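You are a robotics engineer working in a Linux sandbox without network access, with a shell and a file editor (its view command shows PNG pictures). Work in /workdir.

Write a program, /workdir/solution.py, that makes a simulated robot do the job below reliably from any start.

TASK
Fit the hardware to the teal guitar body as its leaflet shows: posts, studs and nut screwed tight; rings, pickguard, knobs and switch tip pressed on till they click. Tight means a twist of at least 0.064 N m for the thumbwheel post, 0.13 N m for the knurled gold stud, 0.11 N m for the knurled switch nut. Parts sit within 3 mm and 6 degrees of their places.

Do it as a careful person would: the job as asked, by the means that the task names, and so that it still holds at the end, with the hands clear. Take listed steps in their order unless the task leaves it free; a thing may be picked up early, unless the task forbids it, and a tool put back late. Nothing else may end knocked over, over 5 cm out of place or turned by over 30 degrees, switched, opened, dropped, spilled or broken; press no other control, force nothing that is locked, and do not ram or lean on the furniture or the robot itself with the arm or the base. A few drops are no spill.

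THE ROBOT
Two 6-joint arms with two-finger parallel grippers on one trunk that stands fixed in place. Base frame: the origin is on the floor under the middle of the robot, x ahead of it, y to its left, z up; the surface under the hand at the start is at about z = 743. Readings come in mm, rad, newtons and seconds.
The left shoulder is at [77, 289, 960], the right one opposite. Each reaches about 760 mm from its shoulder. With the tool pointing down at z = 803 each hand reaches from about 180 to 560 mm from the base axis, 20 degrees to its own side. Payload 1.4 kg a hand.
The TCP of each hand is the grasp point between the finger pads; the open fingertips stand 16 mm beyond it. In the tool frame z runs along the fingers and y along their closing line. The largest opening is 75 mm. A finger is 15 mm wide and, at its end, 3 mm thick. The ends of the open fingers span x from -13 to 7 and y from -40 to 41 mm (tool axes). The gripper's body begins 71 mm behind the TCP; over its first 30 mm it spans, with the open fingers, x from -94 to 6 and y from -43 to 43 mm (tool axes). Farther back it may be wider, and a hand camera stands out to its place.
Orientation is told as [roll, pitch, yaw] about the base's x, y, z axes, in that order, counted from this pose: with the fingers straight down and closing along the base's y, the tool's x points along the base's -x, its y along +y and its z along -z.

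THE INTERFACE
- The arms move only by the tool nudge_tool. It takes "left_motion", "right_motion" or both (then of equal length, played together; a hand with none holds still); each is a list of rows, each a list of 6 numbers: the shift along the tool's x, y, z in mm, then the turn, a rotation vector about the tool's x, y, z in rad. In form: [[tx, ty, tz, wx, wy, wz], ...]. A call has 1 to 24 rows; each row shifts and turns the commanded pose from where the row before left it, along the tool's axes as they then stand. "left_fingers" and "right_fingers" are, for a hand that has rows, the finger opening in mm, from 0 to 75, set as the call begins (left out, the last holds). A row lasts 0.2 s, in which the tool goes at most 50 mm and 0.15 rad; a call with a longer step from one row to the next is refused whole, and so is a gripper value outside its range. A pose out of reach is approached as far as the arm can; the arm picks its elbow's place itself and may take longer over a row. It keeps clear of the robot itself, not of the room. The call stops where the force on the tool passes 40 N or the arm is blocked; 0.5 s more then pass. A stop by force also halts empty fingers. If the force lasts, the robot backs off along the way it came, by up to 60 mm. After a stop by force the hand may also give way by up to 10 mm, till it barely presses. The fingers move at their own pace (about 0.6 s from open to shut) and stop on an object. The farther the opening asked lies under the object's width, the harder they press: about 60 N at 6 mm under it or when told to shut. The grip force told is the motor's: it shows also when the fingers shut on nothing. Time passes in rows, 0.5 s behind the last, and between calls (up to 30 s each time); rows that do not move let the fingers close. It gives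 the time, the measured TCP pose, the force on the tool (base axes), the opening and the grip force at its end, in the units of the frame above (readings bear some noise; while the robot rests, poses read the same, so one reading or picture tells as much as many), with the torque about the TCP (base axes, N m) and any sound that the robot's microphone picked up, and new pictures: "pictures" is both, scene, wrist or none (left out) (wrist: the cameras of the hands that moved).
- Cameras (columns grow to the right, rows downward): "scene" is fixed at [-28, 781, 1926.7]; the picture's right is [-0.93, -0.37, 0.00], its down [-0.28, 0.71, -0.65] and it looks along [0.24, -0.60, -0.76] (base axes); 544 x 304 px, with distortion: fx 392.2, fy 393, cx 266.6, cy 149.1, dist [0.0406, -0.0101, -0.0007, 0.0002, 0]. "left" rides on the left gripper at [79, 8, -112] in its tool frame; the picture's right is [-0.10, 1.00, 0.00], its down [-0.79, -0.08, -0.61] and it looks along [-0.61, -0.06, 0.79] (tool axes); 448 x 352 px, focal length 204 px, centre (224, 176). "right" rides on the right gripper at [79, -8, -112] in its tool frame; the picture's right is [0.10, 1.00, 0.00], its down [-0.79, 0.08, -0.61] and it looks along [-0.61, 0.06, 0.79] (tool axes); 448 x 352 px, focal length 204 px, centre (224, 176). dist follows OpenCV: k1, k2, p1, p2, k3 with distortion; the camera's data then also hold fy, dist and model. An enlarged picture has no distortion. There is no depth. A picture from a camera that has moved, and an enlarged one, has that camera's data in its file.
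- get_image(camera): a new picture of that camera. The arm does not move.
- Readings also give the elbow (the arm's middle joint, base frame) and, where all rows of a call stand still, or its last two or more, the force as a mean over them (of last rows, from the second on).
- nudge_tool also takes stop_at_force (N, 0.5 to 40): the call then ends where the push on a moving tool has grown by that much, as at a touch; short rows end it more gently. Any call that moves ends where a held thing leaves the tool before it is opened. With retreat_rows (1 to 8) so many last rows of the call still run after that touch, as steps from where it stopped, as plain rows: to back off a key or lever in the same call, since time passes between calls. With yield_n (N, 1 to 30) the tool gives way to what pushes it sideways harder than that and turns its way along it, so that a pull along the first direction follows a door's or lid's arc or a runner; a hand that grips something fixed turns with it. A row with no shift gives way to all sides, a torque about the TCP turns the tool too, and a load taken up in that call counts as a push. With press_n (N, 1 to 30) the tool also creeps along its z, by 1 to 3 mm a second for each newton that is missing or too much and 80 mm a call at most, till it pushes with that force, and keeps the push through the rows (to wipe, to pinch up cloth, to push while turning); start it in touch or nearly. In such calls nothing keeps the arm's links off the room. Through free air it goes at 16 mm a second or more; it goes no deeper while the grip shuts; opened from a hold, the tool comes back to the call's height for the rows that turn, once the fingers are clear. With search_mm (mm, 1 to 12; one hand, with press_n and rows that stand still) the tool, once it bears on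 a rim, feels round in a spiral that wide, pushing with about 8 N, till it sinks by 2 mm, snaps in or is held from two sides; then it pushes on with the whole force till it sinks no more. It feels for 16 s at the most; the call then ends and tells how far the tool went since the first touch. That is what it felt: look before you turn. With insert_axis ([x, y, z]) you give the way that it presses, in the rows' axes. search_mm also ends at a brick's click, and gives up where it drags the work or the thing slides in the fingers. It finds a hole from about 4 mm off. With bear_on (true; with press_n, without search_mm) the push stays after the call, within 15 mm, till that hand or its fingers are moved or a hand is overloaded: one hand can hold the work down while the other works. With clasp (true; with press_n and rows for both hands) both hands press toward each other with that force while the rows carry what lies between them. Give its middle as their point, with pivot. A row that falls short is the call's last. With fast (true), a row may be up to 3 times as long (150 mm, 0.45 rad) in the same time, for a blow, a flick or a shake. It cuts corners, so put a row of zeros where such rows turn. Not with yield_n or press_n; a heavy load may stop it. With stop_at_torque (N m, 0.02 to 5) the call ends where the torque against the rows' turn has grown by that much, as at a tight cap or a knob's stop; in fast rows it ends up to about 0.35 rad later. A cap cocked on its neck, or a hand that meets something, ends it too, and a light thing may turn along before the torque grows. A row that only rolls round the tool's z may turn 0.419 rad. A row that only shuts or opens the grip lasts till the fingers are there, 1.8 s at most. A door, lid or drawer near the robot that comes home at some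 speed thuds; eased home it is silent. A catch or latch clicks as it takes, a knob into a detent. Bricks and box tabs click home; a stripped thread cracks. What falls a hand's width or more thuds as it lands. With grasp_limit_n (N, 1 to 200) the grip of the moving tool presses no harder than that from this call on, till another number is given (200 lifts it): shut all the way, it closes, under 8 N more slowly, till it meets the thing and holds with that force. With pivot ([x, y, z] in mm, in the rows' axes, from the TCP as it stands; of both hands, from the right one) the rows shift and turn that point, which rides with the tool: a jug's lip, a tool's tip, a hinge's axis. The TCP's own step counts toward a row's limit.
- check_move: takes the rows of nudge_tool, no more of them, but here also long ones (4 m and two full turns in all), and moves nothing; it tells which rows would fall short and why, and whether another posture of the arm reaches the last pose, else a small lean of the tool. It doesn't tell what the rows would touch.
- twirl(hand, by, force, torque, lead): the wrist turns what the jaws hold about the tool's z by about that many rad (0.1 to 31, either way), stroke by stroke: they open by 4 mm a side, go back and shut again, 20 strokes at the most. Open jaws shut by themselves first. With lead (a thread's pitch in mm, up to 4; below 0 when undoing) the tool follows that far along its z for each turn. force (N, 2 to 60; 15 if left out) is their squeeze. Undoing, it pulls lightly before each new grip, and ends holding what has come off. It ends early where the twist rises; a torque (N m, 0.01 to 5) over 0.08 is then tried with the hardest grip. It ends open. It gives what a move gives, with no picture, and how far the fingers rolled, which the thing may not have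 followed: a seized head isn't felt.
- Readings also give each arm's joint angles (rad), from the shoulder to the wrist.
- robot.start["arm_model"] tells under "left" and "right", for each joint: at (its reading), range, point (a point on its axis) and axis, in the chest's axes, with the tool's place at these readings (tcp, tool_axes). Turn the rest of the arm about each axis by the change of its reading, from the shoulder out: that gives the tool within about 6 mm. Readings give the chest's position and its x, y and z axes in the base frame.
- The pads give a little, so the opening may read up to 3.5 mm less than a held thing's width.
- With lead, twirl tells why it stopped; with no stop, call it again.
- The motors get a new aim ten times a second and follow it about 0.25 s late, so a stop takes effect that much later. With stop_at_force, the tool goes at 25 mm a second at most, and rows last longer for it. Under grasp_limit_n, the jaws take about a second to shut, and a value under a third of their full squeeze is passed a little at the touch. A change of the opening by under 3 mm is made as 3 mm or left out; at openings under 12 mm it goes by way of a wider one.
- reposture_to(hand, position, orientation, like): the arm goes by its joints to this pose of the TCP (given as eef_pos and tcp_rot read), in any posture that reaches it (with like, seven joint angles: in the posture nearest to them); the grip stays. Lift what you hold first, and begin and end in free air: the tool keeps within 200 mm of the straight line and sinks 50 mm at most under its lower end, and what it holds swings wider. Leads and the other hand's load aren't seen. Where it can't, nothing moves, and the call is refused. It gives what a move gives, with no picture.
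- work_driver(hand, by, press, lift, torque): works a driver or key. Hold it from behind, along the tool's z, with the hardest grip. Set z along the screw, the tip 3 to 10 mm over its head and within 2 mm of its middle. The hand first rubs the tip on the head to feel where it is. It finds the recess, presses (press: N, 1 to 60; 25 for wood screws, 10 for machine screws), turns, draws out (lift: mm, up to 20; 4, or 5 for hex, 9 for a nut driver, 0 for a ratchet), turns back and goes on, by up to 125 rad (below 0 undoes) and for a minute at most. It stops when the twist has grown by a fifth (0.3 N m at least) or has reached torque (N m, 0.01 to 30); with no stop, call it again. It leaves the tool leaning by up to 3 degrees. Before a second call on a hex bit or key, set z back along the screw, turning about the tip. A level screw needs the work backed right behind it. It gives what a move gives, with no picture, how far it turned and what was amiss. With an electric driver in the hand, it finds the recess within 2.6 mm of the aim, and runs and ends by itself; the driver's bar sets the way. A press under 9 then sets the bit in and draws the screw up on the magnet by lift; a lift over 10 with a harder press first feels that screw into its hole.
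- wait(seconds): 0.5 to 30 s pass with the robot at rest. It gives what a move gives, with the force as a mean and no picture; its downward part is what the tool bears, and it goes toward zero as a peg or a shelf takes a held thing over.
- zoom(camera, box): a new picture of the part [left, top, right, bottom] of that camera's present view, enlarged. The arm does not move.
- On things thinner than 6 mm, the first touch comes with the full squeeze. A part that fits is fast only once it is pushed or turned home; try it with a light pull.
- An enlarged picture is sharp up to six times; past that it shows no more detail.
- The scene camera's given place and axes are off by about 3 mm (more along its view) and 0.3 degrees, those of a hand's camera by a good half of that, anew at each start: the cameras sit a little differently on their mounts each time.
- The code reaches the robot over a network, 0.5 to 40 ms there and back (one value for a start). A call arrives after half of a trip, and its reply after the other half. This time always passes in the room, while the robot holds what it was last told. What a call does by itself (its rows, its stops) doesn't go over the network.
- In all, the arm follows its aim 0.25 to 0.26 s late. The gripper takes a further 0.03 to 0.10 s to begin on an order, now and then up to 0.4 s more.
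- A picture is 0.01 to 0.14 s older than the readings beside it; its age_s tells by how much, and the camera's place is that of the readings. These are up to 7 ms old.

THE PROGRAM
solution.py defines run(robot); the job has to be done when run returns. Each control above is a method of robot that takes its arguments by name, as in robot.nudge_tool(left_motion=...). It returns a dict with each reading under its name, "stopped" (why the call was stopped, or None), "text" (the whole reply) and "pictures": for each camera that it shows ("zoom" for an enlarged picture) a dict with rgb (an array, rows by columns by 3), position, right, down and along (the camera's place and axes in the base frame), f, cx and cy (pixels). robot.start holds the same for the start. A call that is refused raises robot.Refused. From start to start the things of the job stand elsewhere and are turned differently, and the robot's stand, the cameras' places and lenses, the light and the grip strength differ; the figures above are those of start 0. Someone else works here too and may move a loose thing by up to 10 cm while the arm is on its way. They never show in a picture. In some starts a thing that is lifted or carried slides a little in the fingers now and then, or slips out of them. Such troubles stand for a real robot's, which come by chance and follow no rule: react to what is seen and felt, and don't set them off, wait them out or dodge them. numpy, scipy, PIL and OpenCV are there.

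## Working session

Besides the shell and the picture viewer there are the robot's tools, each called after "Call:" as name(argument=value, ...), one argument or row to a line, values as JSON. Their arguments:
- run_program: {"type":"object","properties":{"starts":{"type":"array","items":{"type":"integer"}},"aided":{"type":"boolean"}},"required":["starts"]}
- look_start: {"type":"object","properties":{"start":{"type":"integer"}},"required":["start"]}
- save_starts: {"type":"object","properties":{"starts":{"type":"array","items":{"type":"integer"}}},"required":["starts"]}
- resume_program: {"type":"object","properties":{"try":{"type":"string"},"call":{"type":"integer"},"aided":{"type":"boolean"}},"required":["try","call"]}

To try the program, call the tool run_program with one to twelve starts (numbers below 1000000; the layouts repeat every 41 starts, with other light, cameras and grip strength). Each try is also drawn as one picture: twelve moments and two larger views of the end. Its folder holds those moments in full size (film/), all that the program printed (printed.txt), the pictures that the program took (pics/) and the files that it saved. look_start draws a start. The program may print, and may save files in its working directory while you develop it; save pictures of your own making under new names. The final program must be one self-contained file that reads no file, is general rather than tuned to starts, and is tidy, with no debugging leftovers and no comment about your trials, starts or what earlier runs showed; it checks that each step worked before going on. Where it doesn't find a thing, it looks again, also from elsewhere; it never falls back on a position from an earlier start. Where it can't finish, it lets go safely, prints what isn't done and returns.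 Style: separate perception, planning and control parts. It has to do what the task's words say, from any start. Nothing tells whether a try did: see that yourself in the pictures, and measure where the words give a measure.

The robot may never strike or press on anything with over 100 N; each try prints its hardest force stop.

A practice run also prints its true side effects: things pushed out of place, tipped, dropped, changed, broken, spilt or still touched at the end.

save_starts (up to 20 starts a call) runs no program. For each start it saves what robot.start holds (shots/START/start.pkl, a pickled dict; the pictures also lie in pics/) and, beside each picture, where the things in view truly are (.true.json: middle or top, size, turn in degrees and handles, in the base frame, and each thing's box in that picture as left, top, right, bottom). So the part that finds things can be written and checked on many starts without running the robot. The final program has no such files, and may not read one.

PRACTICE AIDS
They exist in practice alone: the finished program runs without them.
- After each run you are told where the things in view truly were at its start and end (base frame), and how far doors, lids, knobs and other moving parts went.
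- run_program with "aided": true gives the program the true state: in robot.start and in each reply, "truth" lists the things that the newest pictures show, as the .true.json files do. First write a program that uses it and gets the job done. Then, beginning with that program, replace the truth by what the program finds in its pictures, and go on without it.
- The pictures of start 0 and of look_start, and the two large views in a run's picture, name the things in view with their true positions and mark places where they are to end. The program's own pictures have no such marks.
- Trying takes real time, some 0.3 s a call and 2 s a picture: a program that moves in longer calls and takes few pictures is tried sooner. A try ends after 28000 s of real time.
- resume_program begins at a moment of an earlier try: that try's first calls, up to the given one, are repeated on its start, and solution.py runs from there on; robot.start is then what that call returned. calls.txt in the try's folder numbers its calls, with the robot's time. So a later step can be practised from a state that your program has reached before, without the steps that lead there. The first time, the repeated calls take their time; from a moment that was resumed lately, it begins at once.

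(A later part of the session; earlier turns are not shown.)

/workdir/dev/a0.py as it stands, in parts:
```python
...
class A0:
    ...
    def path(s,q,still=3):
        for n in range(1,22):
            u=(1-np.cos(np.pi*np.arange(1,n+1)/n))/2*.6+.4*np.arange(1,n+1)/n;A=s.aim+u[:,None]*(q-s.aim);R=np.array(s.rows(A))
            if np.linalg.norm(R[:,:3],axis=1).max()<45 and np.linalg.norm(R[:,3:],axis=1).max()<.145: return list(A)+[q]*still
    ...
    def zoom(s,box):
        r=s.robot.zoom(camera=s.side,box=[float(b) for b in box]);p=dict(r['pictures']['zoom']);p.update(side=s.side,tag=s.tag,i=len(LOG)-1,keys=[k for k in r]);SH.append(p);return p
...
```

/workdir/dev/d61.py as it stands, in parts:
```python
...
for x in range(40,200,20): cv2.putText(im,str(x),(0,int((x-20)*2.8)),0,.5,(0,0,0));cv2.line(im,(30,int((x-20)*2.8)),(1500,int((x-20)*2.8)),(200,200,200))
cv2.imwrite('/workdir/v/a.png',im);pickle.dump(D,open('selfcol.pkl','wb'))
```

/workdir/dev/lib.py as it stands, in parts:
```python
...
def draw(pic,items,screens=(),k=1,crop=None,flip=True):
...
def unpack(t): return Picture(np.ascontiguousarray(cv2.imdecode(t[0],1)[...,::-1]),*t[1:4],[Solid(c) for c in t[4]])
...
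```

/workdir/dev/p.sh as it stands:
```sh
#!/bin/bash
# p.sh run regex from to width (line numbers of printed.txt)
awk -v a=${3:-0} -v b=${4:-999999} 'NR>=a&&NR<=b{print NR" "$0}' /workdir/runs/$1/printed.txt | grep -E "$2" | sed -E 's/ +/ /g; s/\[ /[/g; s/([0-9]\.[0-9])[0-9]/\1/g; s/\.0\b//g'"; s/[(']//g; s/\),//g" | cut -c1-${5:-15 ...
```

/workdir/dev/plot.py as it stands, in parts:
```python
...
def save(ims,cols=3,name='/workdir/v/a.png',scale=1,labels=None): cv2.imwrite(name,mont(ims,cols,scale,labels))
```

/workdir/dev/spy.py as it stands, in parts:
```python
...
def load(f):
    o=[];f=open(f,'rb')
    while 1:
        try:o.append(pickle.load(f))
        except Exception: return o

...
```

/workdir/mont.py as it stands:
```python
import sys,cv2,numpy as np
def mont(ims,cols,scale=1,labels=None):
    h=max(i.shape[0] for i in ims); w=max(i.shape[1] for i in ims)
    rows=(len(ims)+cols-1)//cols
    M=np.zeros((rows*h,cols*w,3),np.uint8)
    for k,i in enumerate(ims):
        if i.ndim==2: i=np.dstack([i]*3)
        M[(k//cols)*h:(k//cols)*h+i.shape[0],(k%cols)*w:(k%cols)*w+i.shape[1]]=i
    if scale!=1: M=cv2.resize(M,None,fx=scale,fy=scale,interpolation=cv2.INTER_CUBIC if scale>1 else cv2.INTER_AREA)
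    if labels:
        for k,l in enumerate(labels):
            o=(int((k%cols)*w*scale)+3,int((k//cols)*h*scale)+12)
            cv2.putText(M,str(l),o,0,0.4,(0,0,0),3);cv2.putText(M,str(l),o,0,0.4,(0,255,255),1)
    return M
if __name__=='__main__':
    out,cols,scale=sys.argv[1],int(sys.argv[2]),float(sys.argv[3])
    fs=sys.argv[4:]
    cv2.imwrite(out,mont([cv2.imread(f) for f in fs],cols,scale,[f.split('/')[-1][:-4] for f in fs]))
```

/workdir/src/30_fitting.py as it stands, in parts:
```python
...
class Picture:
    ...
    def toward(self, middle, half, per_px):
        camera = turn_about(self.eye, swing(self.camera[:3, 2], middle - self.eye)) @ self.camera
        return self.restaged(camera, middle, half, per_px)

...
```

```bash
cd /workdir && dev/p.sh 024_start4 'settle| at |MISSED' 150 200 110 | head -24; echo; dev/p.sh 024_start4 'settle| at |MISSED' 1000 1060 110 | head -30; dev/p.sh 024_start4 '.' 2455 2461 400
```

```text
151 settle 0 [-3.4 -0.7 0 -0 0.1 -0.8] 1.7
152 settle 1 [-1.3 -0.4 -3.9 -0.2 -0.3 -0] 1.2
153 settle 2 [-2.9 0.8 -1.6 0.1 0.1 -0] 1.6
154 settle 3 [-2. 0.5 -2 0 -0 0] 1.1
155 settle 4 [-3.6 0.4 -1.8 0.1 0.2 -0] 1.8
158 settle 0 [-2.5 -1.4 1.7 -0.4 0. -0. ] 3.1
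159 settle 1 [-6.6 1.9 -5.3 0.2 0.2 -0] 8.5
160 settle 2 [-5.5 1.6 -3.6 0.2 0.1 -0.4] 6.3
161 settle 3 [-4.4 0.4 -3.7 0.1 -0.1 -0.6 ] 5.8
162 settle 4 [-4.6 0 -3.7 0.1 -0.1 0] 5.8
165 settle 0 [-4.9 -0 -3 0.1 -0.1 -0.2] 5.3
166 settle 1 [-3.6 -0.8 -2.7 0 -0.3 0.2] 4.4
167 settle 2 [-3.6 0 -2.1 0 -0.2 0.2] 3.9
168 settle 3 [-2.7 -1.1 -1.9 -0.4 -0.4 0] 3.3
169 settle 4 [-2.8 0.3 -2 0 -0.4 -0.1] 3.3
172 settle 0 [-3.4 -0.2 -1.8 -0 -0.3 -0.4] 3.5
173 settle 1 [-2.4 -0.7 -2 -0.1 -0.5 -0.2] 3.2
174 settle 2 [-3.1 -0.5 -2.5 -0.1 -0.4 -0.2] 3.9
175 settle 3 [-4 -0.5 -2.3 -0 -0.2 0.1] 4.3
176 settle 4 [-2.9 -0.5 -2.5 -0.1 -0.5 -0.2] 3.9
183 at [-3 -3 13.1 -0.3 -0.5 0.8] F [-1.4 2.4 0.4] open 15.4
186 at [-4.6 -0.5 7.8 -0.4 -0 0.4] F [-0.9 2.3 -0.4] open 15.4
187 settle 0 [-3.2 -3.4 3.7 -0.3 -0.2 -0.4] 9.5
188 settle 1 [-4.2 -2.1 -0.4 -0 -0 -1.2] 9.4

1000 settle 0 [0.2 -2.5 1.5 -0.1 -0.6 -0.3] 2.7
1001 settle 1 [-3.2 -1.2 1.1 -0 0.1 -0.4] 3
1002 settle 2 [-0.9 -3 1 -0.4 -0.4 -0.4] 2.8
1003 settle 3 [-1.4 -1.2 0.6 -0 -0.4 -0.4 ] 1.7
1004 settle 4 [-1 -2.4 0.1 -0.4 -0.5 -0.6] 2
1011 at [6.1 -4.7 6.1 0.6 -0.8 0.8] F [0.4 0.1 -0] open 17.2
1014 at [5.5 -5.2 3.4 0.1 -0.4 0.9] F [3. -2.4 0.3] open 17.2
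1015 settle 0 [-4.6 -6 2.2 -0.4 -0.1 -0.9 ] 15.3
1016 settle 1 [-4.1 -4.9 1.4 -0.1 -0.3 -0.5] 12.9
1017 settle 2 [-4.8 -3.8 -2.5 -0 -0.2 -0.8] 12.1
1018 settle 3 [-4.7 -3.3 2.1 -0.3 -0.5 -0.6] 12.1
1019 settle 4 [-4.6 -3.4 2.1 -0.3 -0.5 -0.5] 12.1
1020 settle 5 [-4.1 -3.8 2.2 -0.4 -0.6 -0.5] 11.7
1023 at [3.2 -5 3.5 0.2 -0.3 0.5] F [1.4 -0.7 -1.2] open 17.2
1024 settle 0 [-4.3 -3.7 2.1 -0.3 -0.2 -0.5] 11.9
1025 settle 1 [-4.3 -3.7 2.1 -0.3 -0.2 -0.5] 11.9
1026 settle 2 [-4.3 -3.7 2.1 -0.3 -0.2 -0.5] 11.9
1027 settle 3 [-4.3 -3.7 2.1 -0.3 -0.2 -0.6 ] 11.9
1028 settle 4 [-4.3 -3.7 2 -0.3 -0.2 -0.6 ] 11.8
1029 settle 5 [-4.3 -3.6 2 -0.3 -0.2 -0.6 ] 11.7
1032 at [3 -4.9 3.6 0.2 -0.3 0.5] F [1.2 0.1 -1.3] open 17.2
1033 settle 0 [-4.2 -3.5 2 -0.3 -0.2 -0.5] 11.5
1034 settle 1 [-4.2 -3.5 2 -0.3 -0.2 -0.5] 11.5
1035 settle 2 [-4.2 -3.5 2 -0.3 -0.1 -0.5] 11.5
1036 settle 3 [-4.3 -3.4 1.9 -0.3 -0.1 -0.5] 11.5
1037 settle 4 [-4.3 -3.4 1.9 -0.3 -0.1 -0.5] 11.5
1038 settle 5 [-4.3 -3.4 1.9 -0.3 -0.1 -0.5] 11.4
1041 at [3 -4.7 3.6 0.1 -0.4 0.5] F [2.1 -1.4 -0.7] open 17.2
1044 at [2.6 -5.5 3.6 0.4 -0.6 0.6] F [1.2 -1.6 6.7] open 17.2
1045 MISSED
2455 settle 2 [-6.4 -6.8 -12 -0.8 -0.1 -0.5] 16.6
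2456 settle 3 [-6.4 -6.8 -12 -0.8 -0.1 -0.5] 16.6
2457 settle 4 [-6.4 -6.8 -12 -0.8 -0.1 -0.5] 16.6
2458 part 5 sup 0.8 hue 0.9 merit 0.8 moved [-0.1 0.1 -0.1] lean 0 foot -2.6
2459 take 0 [-6.4 -6.8 -11.9] [-0.9 0.6 21.1 ]
2460 Trying again: the left arm: stopped in row 1 left hand): the force on the tool passed its limit at 40 N the readings are from after the stop); the commanded pose is now the measured one.
2461 TROUBLE the left arm: stopped in row 1 left hand): the force on the tool passed its limit at 40 N the readings are from after the stop); the commanded pose is now the measured one [fit_part, 67 fetch, 97 take, 55 play, 147)]
```

```bash
cd /workdir && dev/p.sh 024_start16 ' at |MISSED|pressed|stroke|stopped|twist|TROUBLE' 296 493 120 | sed 's/ F .*//' | head -70
```

```text
297 at [1.1 0.8 23.3 -0. -0.2 -0.2]
300 at [0.6 1.5 12.5 -1.3 -0.6 -0.6]
307 at [0.2 -0.9 13.9 -0.4 -0.3 2.1]
310 at [0.6 -0.2 6.9 -0.3 0 2.1]
313 at [0.5 -0.3 6.9 -0.4 0.1 0.2]
314 pressed 4 [0.7 0 6.7 ] [] [0.6 -0.2 6.1 -0.2 0.2 0.1]
317 at [0.6 -0.3 6.9 -0.4 0.1 0]
320 at [0.4 -0.2 6.8 -0.9 0.4 0.5]
325 at [-0.5 -0. 5.9 -0.5 0 136.2]
341 stroke 4.1 1.5 -2.5 8 [0 0.1 0] [3.1 -2. -0.5] 17.1
344 at [-0.3 -0 5.7 -0.4 0.3 137.5]
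348 stroke 5.4 0.7 -0.6 8 [0.1 0.1 0] [6.4 -3.9 0.5] 17.4
351 stroke 6.8 0.7 -0.6 8 [0 -0 0] [6.2 -2. -0.1] 17.1
354 at [-0.4 -0.6 7.3 1. 0.9 137.5]
358 stroke 10.9 1.5 -2.5 8 [0.1 0.1 0. ] [2.7 -3.6 0.3] 17.1
361 at [-0.6 -1.2 5.4 0.5 1.6 138.9]
365 stroke 12.1 0.6 -0.5 8 [-0 -0 0] [2.2 -1.3 0.9] 17.4
368 stroke 13.3 0.6 -0.5 8 [-0 -0 0] [-4. 1.8 -0.1] 17.4
371 stroke 14.5 0.6 -0.5 8 [-0 0. 0] [-4.3 3.2 -0.7] 17.1
374 at [-0.5 -0.6 5.8 0.9 0.8 137.5 ]
378 stroke 15.9 0.7 -0.6 8 [0.2 -0 0] [5.1 -4.7 -0.6] 17.4
382 stroke 17.2 0.7 -0.6 8 [0.1 0.1 0] [6.1 -4.1 -0.4] 17.1
385 at [-0.5 -0.6 5.2 0.8 1 137.6]
391 stroke 18.4 0.6 -0.5 8 [0 -0 0] [-1.1 0.5 1.4] 17.1
395 stroke 19.5 0.6 -0.5 8 [0.1 -0 0] [-3.2 0.2 1.7] 17.4
398 stroke 20.7 0.6 -0.5 8 [-0 -0 0] [-3.3 2.5 2.7] 17.4
401 at [-0.6 -0.6 4.4 0.9 0.8 137.5]
405 stroke 21.7 0.5 -0.4 8 [0 0 0.1 ] [1.8 -0.6 0. ] 17.4
410 stroke 22.7 0.5 -0.4 8 [-0 -0.1 0.1] [-4.9 1.9 2.1] 17.4
412 stopped 22.7 -0.3 0.5 -0.4
415 stroke 23.6 0.5 -0.4 8 [-0 0 -0] [1.1 -0.3 -0.7] 17.4
418 at [-0.8 -0.5 3.8 1 0.7 137.6]
421 stopped 23.6 0.4 0.5 -0.4
423 twist -28.4 0.3 [0.1 0.1 0] [3.8 -1.3 -1.8]
424 twist -49.8 0.3 [0. 0.1 0.1] [0.1 0.2 0.7]
425 twist -57.6 0.3 [-0 -0 0.2] [-5.1 2.7 0.3]
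426 twist -60.7 0.3 [-0 0. 0.1] [-3.4 2. -0.8]
427 twist -60.1 0.3 [-0.1 -0.2 0.2] [-7.3 2.9 0.5]
428 twist -62.4 0.3 [0 0 0.1] [-3.3 1.4 0.1]
429 twist -61.2 0.2 [0.1 0. 0.2] [-3.1 2.3 0.6]
431 stroke 24.1 0.5 -0.4 8 [0.1 0. 0.2] [-3.1 2.3 0.6] 17.1
436 stopped 24.1 0.4 0.5 -0.4
438 twist -32.9 0.4 [0.1 0.1 0] [3.2 -1.2 -1.1]
439 twist -46.1 0.4 [0.2 0 0.1] [-4.1 0.9 0.2]
440 twist -51.4 0.4 [0.1 0 0.1] [-2.3 0.2 0.7]
441 twist -51.4 0.4 [0 -0 0.2] [-3.8 1.5 0. ]
442 twist -53.9 0.3 [0 -0 0.1] [-2.4 1.7 0. ]
443 twist -58.2 0.3 [0.2 0.1 0.2] [0.2 0. 2.5]
444 twist -58.3 0.3 [-0 -0 0.2] [0.5 -0.1 1.2]
446 stroke 24.6 0.5 -0.4 8 [-0 -0 0.2] [0.5 -0.1 1.2] 17.4
451 stopped 24.6 0.5 0.5 -0.4
453 twist -31.3 0.4 [0.1 0.1 0] [1.3 -1.7 -2.2]
454 twist -45.7 0.4 [-0 -0.1 0.1] [-4.3 1.7 -0.5]
455 twist -52.4 0.4 [0.1 -0 0.2] [-2.8 0.6 0.2]
456 twist -59.1 0.4 [0.1 0.1 0.3] [-1.1 -0.1 1.7]
459 at [-0.7 -0.6 4.4 1.1 0.9 137.9]
461 TROUBLE the gold stud is not seated [fit_part, 82)]
466 at [0.3 0.1 1.2 -0.1 0.2 137.7 ]
471 at [0. -0.1 2.2 -0.3 0.2 138.5 ]
481 stopped 0 0.4 0.5 -0.5
483 twist -32.2 0.4 [0.1 0.1 0] [3.5 -1.5 1.3]
484 twist -48.2 0.4 [0.1 0.1 0.1] [-2.4 0.6 0.2]
485 twist -54.7 0.4 [0 0 0.2] [-1.8 0.3 -0.2]
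486 twist -57.5 0.4 [0.1 0 0.2] [-3.5 1.5 0.7]
487 twist -59.4 0.3 [0.1 -0 0.2] [-3.1 0.8 -0.9]
488 twist -62 0.3 [0.1 0 0.2] [-2. 0.8 -0.1]
489 twist -65 0.3 [0 -0 0.3] [-3.7 1.5 0.9]
492 at [0 -0.2 2.3 -0.2 0.1 138.6]
```

```bash
cd /workdir && dev/p.sh 024_start16 ' at |stroke|stopped|twist|TROUBLE' 536 938 120 | sed 's/ F .*//' | awk '$2=="at"{printf "(%s) ", $5} $2=="stroke"{printf "%s ",$3} $2=="stopped"{printf "STOP "} $2=="twist"{printf "t%s ",$3} $2=="TROUBLE"{print}'; echo; ls runs/024_start16/film | head -30
```

```text
(6.3) (6) (5.7) 1.4 2.8 (5.9) 4.3 5.8 (5.4) 7.1 8.4 (4.9) 9.6 10.8 12 (4.2) 13.1 14.2 15.3 (3.5) 16.2 17.1 18.1 (3.1) 18.9 19.8 20.6 (2.7) 21.4 22.2 23 23.8 (1.9) 24.5 25.1 25.7 26.3 27 (1.2) 27.5 28 28.5 29 29.5 30 (0.8) 30.5 31 31.5 32 32.5 33 (0.4) 33.5 34 34.5 35 35.5 36 (-0.6) 852 TROUBLE the hands have no room to turn the gold stud [fit_part, 79 screw, 233 best_sweep, 330)]
(-0.5) (0.1) 0.7 1.5 2.2 STOP 2.7 (-0.1) STOP t-32.8 t-49.4 t-56.4 t-56.4 t-58.8 t-59.6 t-50.4 3.2 STOP t-33.4 t-55.6 t-64.2 (-0.2) 
00_0s.png
01_56s.png
02_125s.png
03_199s.png
04_315s.png
05_489s.png
06_671s.png
07_920s.png
08_1134s.png
09_1398s.png
10_1634s.png
11_1952s.png
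```

```bash
cd /workdir && ls runs/024_start16/pics | wc -l; ls runs/024_start16/pics | tail -12; ls runs/024_start16/pics | head -4
```

```text
1308
990_zoom.json
990_zoom.png
993_zoom.json
993_zoom.png
996_zoom.json
996_zoom.png
997_zoom.json
997_zoom.png
998_zoom.json
998_zoom.png
999_zoom.json
999_zoom.png
000_left.json
000_left.png
000_right.json
000_right.png
```

View /workdir/runs/024_start16/film.png

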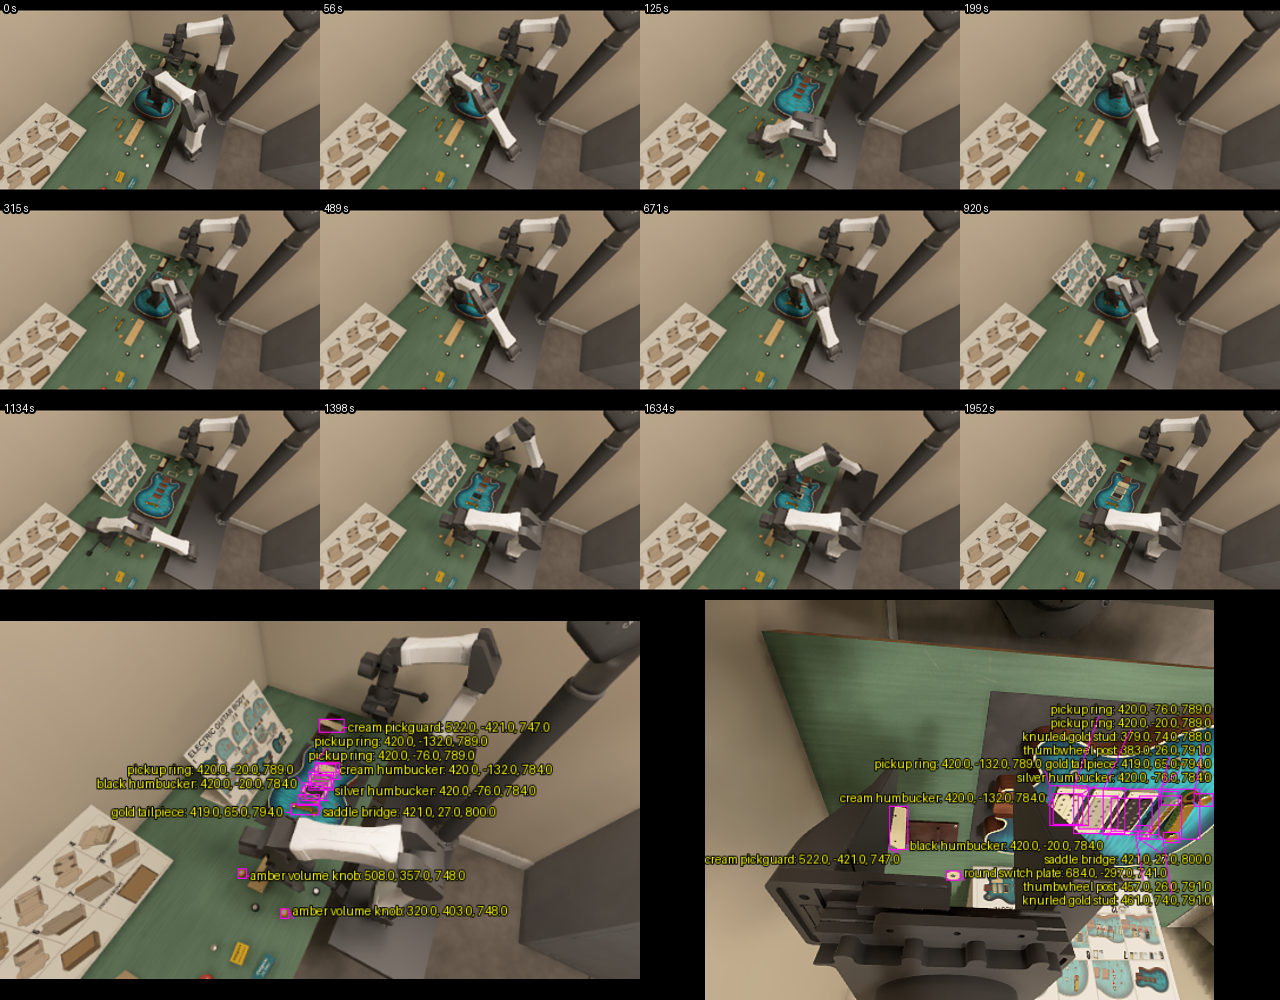

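```bash
cd /workdir && cat > dev/raw.py <<'E'
"""raw.py run from to [n] [width]: the run's own pictures"""
import sys,glob,cv2,numpy as np,os
run,a,b=sys.argv[1:4];N=int(sys.argv[4]) if len(sys.argv)>4 else 15;W=int(sys.argv[5]) if len(sys.argv)>5 else 300
F=sorted((int(os.path.basename(f).split('_')[0]),f) for f in glob.glob(f'/workdir/runs/{run}/pics/*.png'));F=[f for f in F if int(a)<=f[0]<=int(b)]
if len(F)>N: F=[F[i] for i in np.linspace(0,len(F)-1,N).round().astype(int)]
I=[cv2.putText(cv2.resize(cv2.imread(f)[::-1,::-1],(W,W*352//448),interpolation=cv2.INTER_AREA),str(n),(3,14),0,.5,(0,255,255),1) for n,f in F];c=1500//W
I+=[0*I[0]]*(-len(I)%c);cv2.imwrite('/workdir/v/a.png',np.vstack([np.hstack(I[i:i+c]) for i in range(0,len(I),c)]))
E
python dev/raw.py 024_start16 300 480 20
```

```text
(no output)
```

View /workdir/v/a.png

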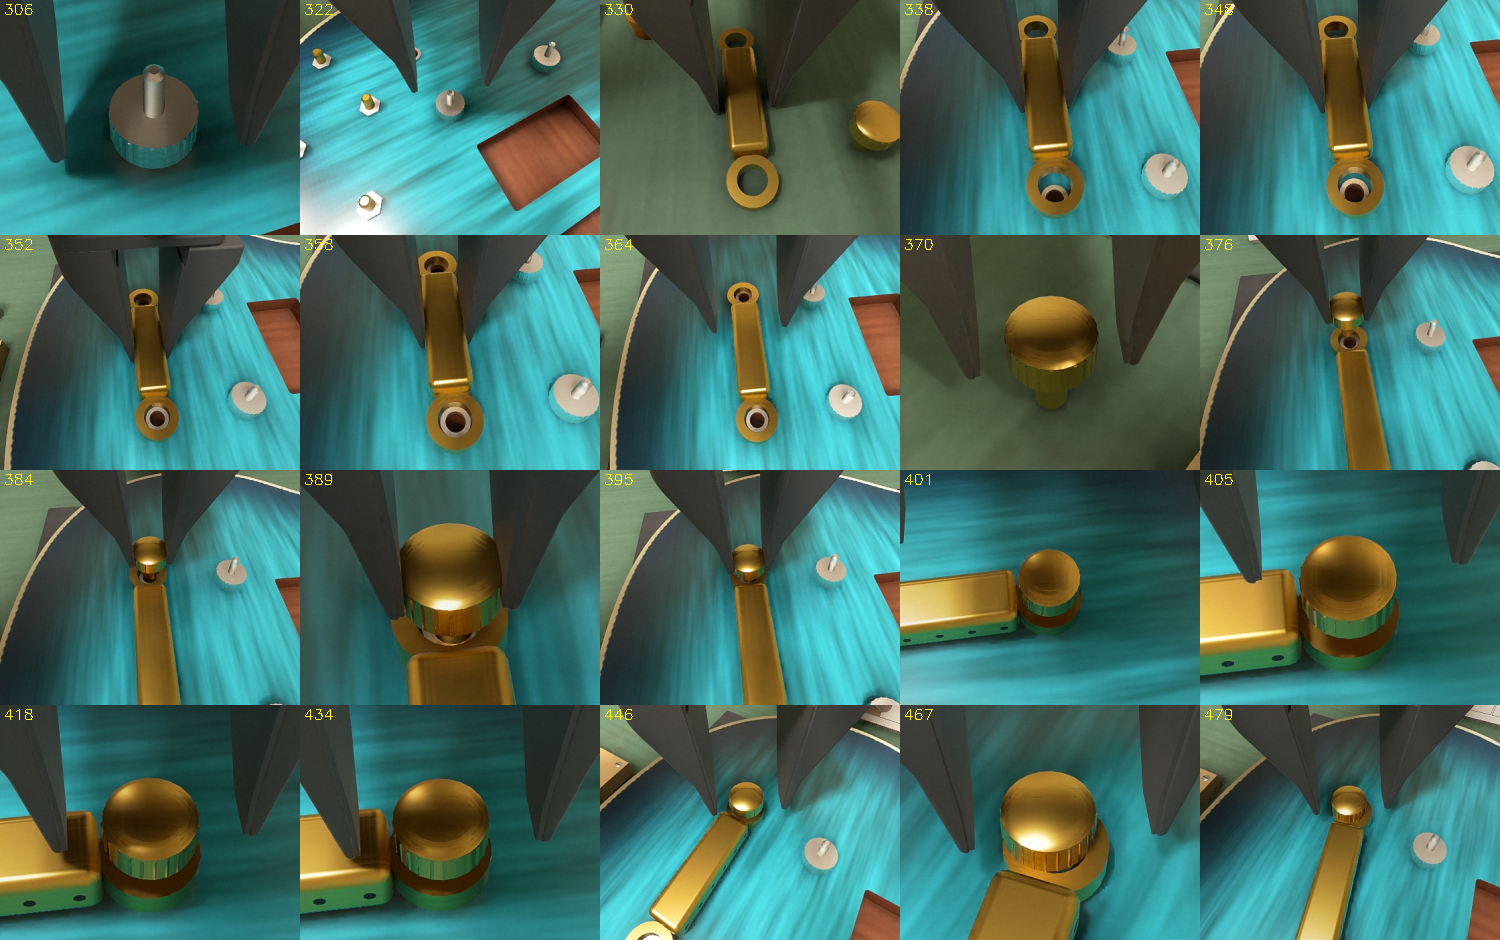

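```bash
cd /workdir && python - <<'E'
import re,numpy as np
for s in (2,4,11,16,19,9):
    cur=None;free=[];tw=[]
    def flush():
        if free or tw: print(s,cur,'free',np.round(np.percentile(free or [0],[50,90,100]),2),'twist',' '.join(tw)[:230])
    last=''
    for l in open(f'runs/024_start{s}/printed.txt'):
        if l.startswith('sweep'): flush();cur=l.strip()[6:];free=[];tw=[]
        if l.startswith(' stroke') and 'twist' not in last and not stopped: free.append(float(re.findall(r'\[(.*?)\]',l)[0].split()[2]))
        if 'twist' in l: tw.append('%d:%d'%(-float(l.split()[1]),100*float(re.findall(r'\[(.*?)\]',l)[0].split()[2])))
        if 'stopped' in l: stopped=True;tw.append('|')
        if l.startswith((' stroke','sweep')): stopped=False
    flush()
E
```

```text
2 right 0 4.14 free [0.04 0.05 0.06] twist 
2 right 0 4.14 free [0.06 0.06 0.06] twist | | 21:12 29:18 28:16 27:16 42:30
2 right 0 4.18 free [0.05 0.06 0.06] twist | |
4 right 0 4.14 free [0.04 0.05 0.05] twist | | 21:10 31:13 34:11 35:9 37:10 53:36
4 right 0 4.14 free [0.04 0.07 0.11] twist | 17:6 25:7 37:24 | |
4 right 0 4.09 free [0.04 0.06 0.06] twist 
4 right 0.1 4.05 free [0.04 0.07 0.17] twist | | 25:2 40:10 44:18 42:26 46:20 47:18 46:15 | 31:5 44:14 52:19 53:21 52:19 56:25 56:24 | 31:5 44:18 53:15 50:20 50:25 53:21 59:26 | 27:10 39:23 43:36
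4 left 0.1 2.61 free [0.06 0.17 0.2 ] twist | | | | | 21:2 25:7 20:6 21:7 30:15 33:19 47:25 | | | 15:0 21:8 23:10 26:5 21:12 25:10 34:25 | 16:27 23:30
11 right 0 4.18 free [0.02 0.03 0.03] twist | | 23:10 30:8 30:17 39:23
16 left 0 4.14 free [0.06 0.08 0.08] twist | | 31:8 31:11 31:13 31:12 33:20 54:28
16 left 0 4.14 free [0.06 0.07 0.07] twist | | 27:11 25:17 29:6 41:24
16 left 0 4.14 free [0.06 0.1  0.12] twist | | 28:5 49:11 57:25 60:18 60:23 62:18 61:23 | 32:7 46:13 51:17 51:22 53:17 58:21 58:22 | 31:6 45:18 52:24 59:34
16 left 0.1 1.12 free [0. 0. 0.] twist | 32:5 48:15 54:21 57:28 59:25 62:22 65:32
16 left 0 4.14 free [0.05 0.1  0.12] twist 
16 left 0.3 0.81 free [0.09 0.11 0.11] twist | | 32:9 49:24 56:22 56:23 58:24 59:22 50:27 | 33:7 55:19 64:39
19 right 0 4.14 free [0.06 0.07 0.07] twist | | 27:4 35:18 31:20 38:11 37:11 52:25
19 right 0 4.14 free [0.05 0.07 0.08] twist | | 25:6 30:10 33:6 47:28
19 right 0 4.14 free [0.04 0.07 0.09] twist 
19 right 0 1.03 free [0.21 0.34 0.37] twist | 23:3 44:24 63:32
19 left 0.1 4.0 free [0.05 0.08 0.19] twist 
9 right 0 4.09 free [0.   0.03 0.04] twist |
```

```bash
cd /workdir && dev/p.sh 024_start4 'part|take|closed|plan|TROU' 3506 3532 150; dev/p.sh 024_start16 'plan|TROUBLE|drag' 1404 99999 170 | sed -E 's/total.*pick//' | head -24
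```

```text
3508 plan pickguard n 1 total 1.1 pick 0.2 put 0.9 right tilt -0.1 -0 from [536.5 -482.2 757.7] to 0 [339 -212.3 791.7] mins [inf 0.2] [6.2 0.9]
3509 part 18 sup 0.9 hue 1 merit 0.9 moved [-3.9 2.9 -1.4] lean 0 foot 13.8
3510 plan pickguard n 1 total 1.1 pick 0.2 put 0.9 right tilt -0 -0 from [532.6 -479.3 756.2] to 0 [339 -212.3 791.7] mins [inf 0.2] [6.2 0.9]
3513 part 5 sup 0.9 hue 1 merit 0.9 moved [-0.1 0.5 0.9] lean 0 foot 14.8
3514 take 8.7 [-0.7 -0.4 0.9] [-3.6 0. 0.9]
3517 part 5 sup 0.9 hue 1 merit 0.9 moved [0.1 -0 0.6] lean 0 foot 15.4
3518 take 8.7 [0.9 -0.3 0.5] [5.5 -0.6 -1.1]
3520 part 5 sup 0.9 hue 1 merit 0.9 moved [-0.5 0.3 -0.8 ] lean 0 foot 14.6
3521 take 0 [-0.9 0.4 -1.2 ] [3.3 -0.7 0.1]
3524 part 5 sup 0.9 hue 1 merit 0.9 moved [0.1 0 -0.4] lean 0 foot 14.2
3525 take 0 [1.2 -0.1 -0.3] [3. -0.7 -0.5]
3526 closed 0 38.9 [1.3 0 0.9]
3528 TROUBLE the fingers missed the pickguard [fit_part, 67 fetch, 97 take, 56 check_grip, 50)]
3530 part 18 sup 0.4 hue 0.5 merit 0.3 moved [14.1 7.8 2.5] lean 0 foot 16.7
1404 TROUBLE the cream humbucker sticks on its way down [fit_part, 70 insert, 174)]
1410 plan cream humbucker n 1  0 put 0 right tilt -0 -0 from [304.6 -319.4 749.6] to 0 [426.3 -123.2 774.1] mins [inf 0.] [4.7 0. ]
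1412 plan cream humbucker n 1  0 put 0 right tilt 0 -0 from [304.9 -318.2 749] to 0 [426.3 -123.2 774.1] mins [inf 0.] [4.7 0. ]
1506 plan pickup ring n 1  0 put 0.8 right tilt -0 0 from [417.4 -309.4 740.8] to 0 [420.1 -12.3 783.2] mins [inf 0.] [0.9 0.8]
1508 plan pickup ring n 1  0 put 0.8 right tilt -0 0 from [416.7 -306.5 742.4] to 0 [420.1 -12.3 783.2] mins [inf 0.] [0.9 0.8]
1685 plan pickup ring n 1  0 put 0.7 right tilt 0 0 from [392.4 -389.9 741.7] to 0 [423.4 -66.7 784.2] mins [inf 0.] [2.4 0.7]
1687 plan pickup ring n 1  0 put 0.7 right tilt 0 0 from [390.7 -387.3 742.8 ] to 0 [423.4 -66.7 784.2] mins [inf 0.] [2.4 0.7]
1776 plan pickup ring n 67  3 put 5.8 right tilt 0.5 0.5 from [656.2 -435.1 744.2 ] to 0 [423.3 -122.4 784.3] mins [inf 1.8] [5.2 0.7 ]
1778 plan pickup ring n 67  2.4 put 5.8 right tilt 0.5 0.5 from [652.3 -431.5 740.4] to 0 [423.3 -122.4 784.3] mins [inf 1.7] [5.2 0.7 ]
1784 TROUBLE the right arm: right hand out of reach, approached as far as the arm can [fit_part, 67 fetch, 97 take, 54 straddle, 40 settle, 193 step, 174 play, 147)]
1787 plan pickup ring n 67  2.9 put 5.9 right tilt 0.5 0.5 from [655.7 -434.7 742.6] to 0 [426.4 -123.8 786.4 ] mins [inf 1.8] [5.4 0.7 ]
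1789 plan pickup ring n 67  1.9 put 7.7 right tilt 0.6 0.6 from [658.5 -433.4 742.2] to 0 [426.4 -123.8 786.4 ] mins [inf 1.9] [5.4 0.7 ]
1851 plan pickguard n 1  0 put 0.9 right tilt -0.1 -0 from [548.8 -393 755.2] to 0 [352.2 -99.8 790.6] mins [inf 0] [1.5 0.9]
1853 drag pickguard -1.4 [-30.7 3.8 0. ] tilt 0.3 side -0.3 [-24.2 29.4 0.5]
1855 drag pickguard -1.2 [-30.7 3.8 0. ] tilt 0.3 side -0.3 [-23.8 32.4 0.5]
1858 plan pickguard n 61  inf put inf left tilt 3 3.1 from [540 -398.9 752.3] to 0 [352.2 -99.8 790.6] mins [inf 1] [1.5 0.9]
1859 drag pickguard 1.4 [-30.4 -5.9 0. ] tilt 0.3 side 0.1 [-16.8 30.2 1.2]
1861 drag pickguard 1.2 [-30.4 -6 0. ] tilt 0.3 side 0.1 [-18.1 27.5 1.6 ]
1864 plan pickguard n 61  inf put inf left tilt -3.1 3.1 from [538.7 -404.7 746] to 0 [352.2 -99.8 790.6] mins [inf 2.4] [1.5 0.9]
1865 drag pickguard inf [-30.3 6.2 0. ] tilt 0.2 side -0.2 [-30 -0 0]
1867 TROUBLE the hands have no way to move the pickguard [fit_part, 67 fetch, 93 draw_nearer, 91 best_drag, 195)]
1870 plan pickguard n 61  inf put inf left tilt 3.1 3.1 from [537.1 -402.7 750.1] to 0 [353.9 -99.9 791.4] mins [inf 4.3] [1.5 0.9]
1871 drag pickguard 4.5 [-27.2 -14.8 0. ] tilt 0.3 side -0.2 [-8.9 25.1 -2.6]
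1873 drag pickguard 0.4 [-27.1 -14.9 0. ] tilt 0.4 side -0.3 [-5.1 29.8 -3.7]
```

```bash
cd /workdir && dev/p.sh 024_start16 '.' 1851 1853 170; python - <<'E'
import json,glob,os
# first call in start 4 whose camera is near the pickguard
L=sorted((int(os.path.basename(f).split('_')[0]),json.load(open(f))) for f in glob.glob('/workdir/runs/024_start4/pics/*zoom.json'))
print(L[-1][1].keys())
print([n for n,j in L if n>3000 and j['position'][1]<-430 and j['position'][2]<920][:30])
E
```

```text
1851 plan pickguard n 1 total 0.9 pick 0 put 0.9 right tilt -0.1 -0 from [548.8 -393 755.2] to 0 [352.2 -99.8 790.6] mins [inf 0] [1.5 0.9]
1852 part 18 sup 0.9 hue 1 merit 0.9 moved [-0.1 2 -1] lean 0 foot 11.9
1853 drag pickguard -1.4 [-30.7 3.8 0. ] tilt 0.3 side -0.3 [-24.2 29.4 0.5]
dict_keys(['position', 'right', 'down', 'along', 'f', 'cx', 'cy', 'age_s'])
[3004, 3009, 3012, 3134, 3140, 3144, 3148, 3151, 3203, 3205, 3256, 3258, 3261, 3264, 3293, 3300, 3306, 3309, 3312, 3354, 3356, 3358, 3360]
```

```bash
cd /workdir && python dev/raw.py 024_start4 3352 3385 10; cat shots/4/pics/000_scene.true.json | python -c "
import json,sys
d=json.load(sys.stdin);d=d if isinstance(d,list) else d.get('things',d)
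for t in d:
    if 'guard' in t['name'] or 'plate' in t['name']: print(t)"
```

```text
{'name': 'round switch plate', 'centre': [646.0, -556.0, 741.0], 'size': [34.0, 34.0, 3.0], 'yaw': 149.0, 'tilt': 0, 'foot_top_z': [740.0, 743.0], 'box': [284, 56, 291, 61]}
{'name': 'cream pickguard', 'centre': [545.0, -467.0, 755.0], 'size': [119.0, 42.0, 3.0], 'yaw': -90.0, 'tilt': 0, 'foot_top_z': [754.0, 757.0], 'box': [286, 71, 301, 83]}
```

View /workdir/v/a.png

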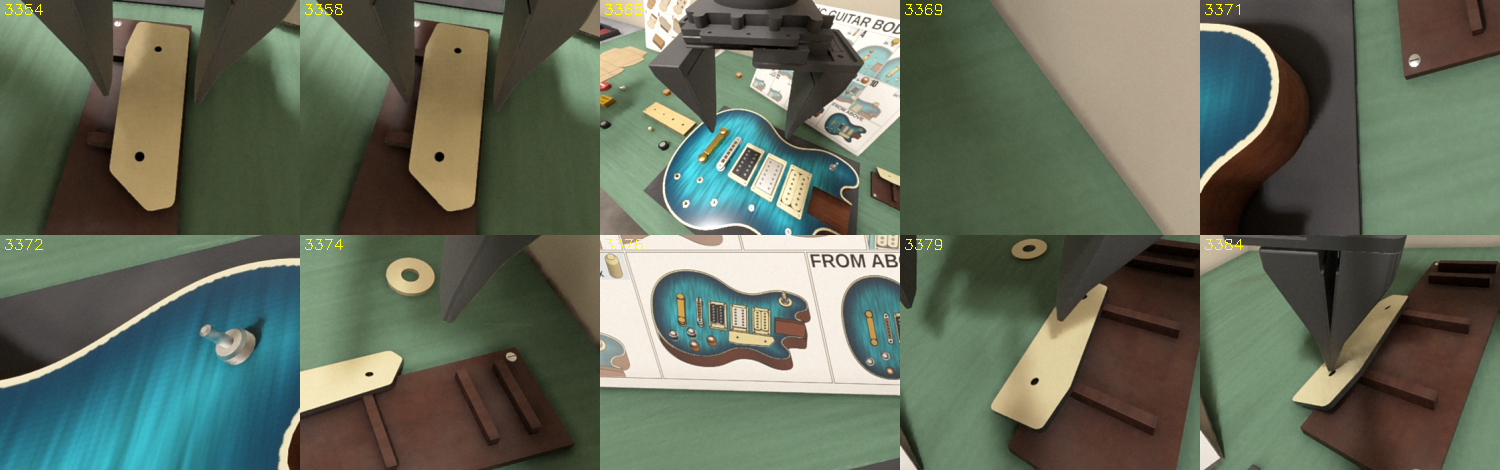

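```bash
cd /workdir && dev/p.sh 024_start3 'assigned|plan|TROUBLE|body again|sweep' 1 99999 150 | sed -E 's/total.*put [0-9.inf]+//; s/mins.*//' | sed -n '14,60p'; python - <<'E'
import json,glob
for f in glob.glob('/workdir/shots/3/pics/*scene.true.json'):
    d=json.load(open(f));d=d if isinstance(d,list) else d.get('things',d)
    for t in d:
        if 'post' in t['name'] or 'stud' in t['name'] or 'body' in t['name']: print(t['name'],t['centre'],t['tilt'],t['yaw'])
E
```

```text
28 assigned amber knob 0.9 [705.6 336.5 746.7] 0
29 assigned amber knob 0.9 [325.7 304.1 744.4] 0
30 assigned switch nut 0.8 [333.7 259.5 750.8] 0
31 assigned switch tip 0.9 [660 418.2 748.4] 0
32 assigned thumbwheel post 0.6 [345.2 251.6 762] 0.3
33 assigned pickup ring 0.7 [518.4 -458 745.3] 0
34 assigned switch plate 0.5 [501.9 -432.8 742.2] 0
35 plan thumbwheel post n 1  left tilt -0.2 0 from [345.2 251.6 762] to 0 [502.8 72.4 777.3] 
38 TROUBLE the thumbwheel post is not where it was [fit_part, 67 fetch, 91 approach, 111 approach, 31 sight_part, 15)]
39 body again 0.8 [0.4 1.1 -0.4 -1.2 -0.3 -0.1]
41 assigned thumbwheel post 0.5 [343.2 251.4 759.2] 0.3
42 plan thumbwheel post n 1  left tilt -0.1 0.2 from [343.2 251.4 759.2] to 0 [504.3 71.8 776.8] 
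45 TROUBLE the thumbwheel post is not where it was [fit_part, 67 fetch, 91 approach, 111 approach, 31 sight_part, 15)]
46 body again 0.8 [-0 0.3 0.2 -1.2 -0.4 0]
48 assigned thumbwheel post 0.5 [343.1 251 759.7] 0.3
49 plan thumbwheel post n 1  left tilt -0.2 0 from [343.1 251 759.7] to 0 [504.6 71.9 777.1] 
52 TROUBLE the thumbwheel post is not where it was [fit_part, 67 fetch, 91 approach, 111 approach, 31 sight_part, 15)]
53 body again 0.8 [-0.1 -0.5 -0.3 -1.3 -0.3 -0]
55 assigned thumbwheel post 0.5 [343.3 251.3 759.6] 0.2
56 plan thumbwheel post n 1  left tilt -0 0 from [430.9 307.1 755.5] to 0 [504.1 72 776.7] 
58 plan thumbwheel post n 1  left tilt 0 0 from [431.6 305.3 754.2] to 0 [504.1 72 776.7] 
60 plan thumbwheel post n 1  left tilt -0 0 from [431. 306.2 752.8] to 0 [504.1 72 776.7] 
100 sweep left 0.1 4
165 TROUBLE the thumbwheel post is not seated [fit_part, 82)]
166 body again 0.8 [-5.8 2.4 0.9 0 -0.9 -0.1]
171 sweep left 0.1 4
177 TROUBLE the hands have no room to turn the thumbwheel post [fit_part, 79 screw, 213 best_sweep, 330)]
178 body again 0.8 [-0.3 1.2 -0.9 -1 -0.1 -0.2]
183 sweep left 0.1 4
205 plan thumbwheel post n 1  left tilt -0.2 0 from [343.3 251.3 759.6] to 0 [427.9 72.2 777.2] 
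208 TROUBLE the thumbwheel post is not where it was [fit_part, 67 fetch, 91 approach, 111 approach, 31 sight_part, 15)]
209 body again 0.8 [-0.2 1.6 0.6 -0.1 -0.3 -0.3]
211 assigned thumbwheel post 0.6 [495.1 77 794.6] 0
212 plan thumbwheel post n 1  left tilt 0.1 0.1 from [495.1 77 794.6] to 0 [430.3 72.7 777.2] 
214 plan thumbwheel post n 1  left tilt -0 -0 from [502.6 71.3 792.6] to 0 [430.3 72.7 777.2] 
216 plan thumbwheel post n 1  left tilt -0 -0 from [502.6 70.5 791.5] to 0 [430.3 72.7 777.2] 
229 TROUBLE the body is not where it was [fit_part, 68 bring, 124 look, 111 sight_body, 66)]
233 body again 0.9 [-21 -48.3 1.4 0.5 -0.3 21.7]
236 TROUBLE a thumbwheel post is nowhere to be seen [fit_part, 63 look_for, 138)]
237 body again 0.9 [-0.6 0.2 -0.2 0.3 -0.3 0. ]
239 TROUBLE a thumbwheel post is nowhere to be seen [fit_part, 63 look_for, 138)]
240 body again 0.9 [0.5 -0.1 0.2 0.3 -0.3 -0]
242 TROUBLE a thumbwheel post is nowhere to be seen [fit_part, 63 look_for, 138)]
243 body again 0.9 [-0.8 0.2 -0.3 0.3 -0.3 0]
245 TROUBLE a thumbwheel post is nowhere to be seen [fit_part, 63 look_for, 138)]
246 body again 0.9 [0.6 -0 0 0.4 -0.3 -0]
248 TROUBLE a thumbwheel post is nowhere to be seen [fit_part, 63 look_for, 138)]
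thumbwheel post [433.0, 309.0, 755.0] 0 36.0
thumbwheel post [437.0, 369.0, 748.0] 118 -149.0
knurled gold stud [743.0, 290.0, 753.0] 0 179.0
knurled gold stud [520.0, 325.0, 753.0] 0 -50.0
```

```bash
cd /workdir/dev && cat d27.py; cat plot.py | head -20; cat > d63.py <<'E'
from spy import *; from plot import *
ims=[]
for run,P in (('011_start3',[(437,369,748),(520,325,753),(334,260,745)]),('011_start11',[(438,160,750)])):
  D=[d for d in load(f'/workdir/runs/{run}/pics.pkl') if d['tag']=='survey']
  for p in P:
    for d in D[:4]:
        pic=unpack(d['pic']);v=pic.toward(np.array(p,float),40,.33);ims.append(draw(v,[]))
save(ims,4)
E
python d63.py
```

```text
from spy import *; from plot import *
class FA:
    def __init__(s,side): s.side=side;s.sign=1 if side=='left' else -1;s.base=np.array([60,300.*s.sign,959.9]);s.mount=camera_mount(s.sign)
    def as_read(s,q): return q
ims=[];print(len(FINGER_POINTS),len(BULK_POINTS))
for st in map(int,sys.argv[2:]):
    D=[d for d in load(f'../runs/011_start{st}/pics.pkl') if d['tag']=='survey'];P=[unpack(d['pic']) for d in D];b=Bench(D[0]['G']);t=time.time()
    mat=footprint(b.on_body(oblong(420,290,x=-38)))
    def wanted(Q): return ~mat[cells(Q)]&(apply(inverse(b.body),Q)[...,0]<500)&(Q[...,0]>150)&(Q[...,0]<830)
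    F=[f for p in P for f in search(list(KINDS.values()),p,b.table,wanted)];import lib;s0=lib.say;lib.say=lambda*a:0;assign(b.parts,F,.72);lib.say=s0;print(st,time.time()-t,[p.kind.name for p in b.missing])
    if b.missing:
        F+=[f for p in P for f in search({q.kind for q in b.missing},p,b.table,wanted,b.solids(),True)]
        assign(b.missing,[f for f in F if not any(q.pose is not None and overlap(f,q) for q in b.parts)],.5);print(time.time()-t,[p.kind.name for p in b.missing])
    t=time.time();b.chart(P);h=b.relief().widened(0)-b.table;print('chart',time.time()-t)
    im=cv2.applyColorMap(np.uint8(np.clip(h*3,0,255)),cv2.COLORMAP_TURBO)
    for s in b.free_spots(b.parts[-1]): cv2.circle(im,tuple(int(v) for v in cells(s)[::-1]),2,(255,255,255),-1)
    ims.append(np.ascontiguousarray(im[:50:-1,-60:60:-1]));arms=[FA('left'),FA('right')]
    for part,(k,seat) in zip(b.parts,STEPS):
        t=time.time()
        if part.pose is not None:
            L=[];lib.say=lambda*a:L.append(a)
            try: next_move(b,arms,part,b.body@seat)
            except Trouble as e: print(e)
            lib.say=s0
            if L and L[0][5]>4: say(*L[0],time.time()-t)
        b.record_fitted(part,seat)
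save(ims,1,name=sys.argv[1])
import numpy as np,cv2,sys
sys.path.insert(0,'/workdir')
from mont import mont
COL=[(200,0,0),(0,0,220),(0,150,0),(0,150,200),(180,0,180),(120,120,0),(0,0,0)]
def plot(series,title='',W=500,H=220,dots=False):
    im=np.full((H,W,3),255,np.uint8)
    S=[(np.arange(len(s)),np.array(s,float)) if not isinstance(s,tuple) else (np.array(s[0],float),np.array(s[1],float)) for s in series]
    x0=min(np.nanmin(s[0]) for s in S);x1=max(np.nanmax(s[0]) for s in S)+1e-9;y0=min(np.nanmin(s[1]) for s in S);y1=max(np.nanmax(s[1]) for s in S)+1e-9
    X=lambda x:(45+(x-x0)/(x1-x0)*(W-55)); Y=lambda y:(H-18-(y-y0)/(y1-y0)*(H-36))
    for v in np.linspace(y0,y1,5):
        cv2.line(im,(45,int(Y(v))),(W,int(Y(v))),(225,225,225));cv2.putText(im,'%.4g'%v,(0,int(Y(v))+3),0,.33,(0,0,0))
    for v in np.linspace(x0,x1,5): cv2.putText(im,'%.4g'%v,(int(X(v))-22,H-4),0,.33,(0,0,0))
    for k,(x,y) in enumerate(S):
        m=np.isfinite(y);P=np.stack([X(x[m]),Y(y[m])],1).astype(np.int32)
        if dots:
            for p in P: cv2.circle(im,tuple(map(int,p)),2,COL[k%7],-1)
        else: cv2.polylines(im,[P],False,COL[k%7],1,cv2.LINE_AA)
    cv2.putText(im,title,(60,12),0,.4,(0,0,0))
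    return im
def save(ims,cols=3,name='/workdir/v/a.png',scale=1,labels=None): cv2.imwrite(name,mont(ims,cols,scale,labels))
```

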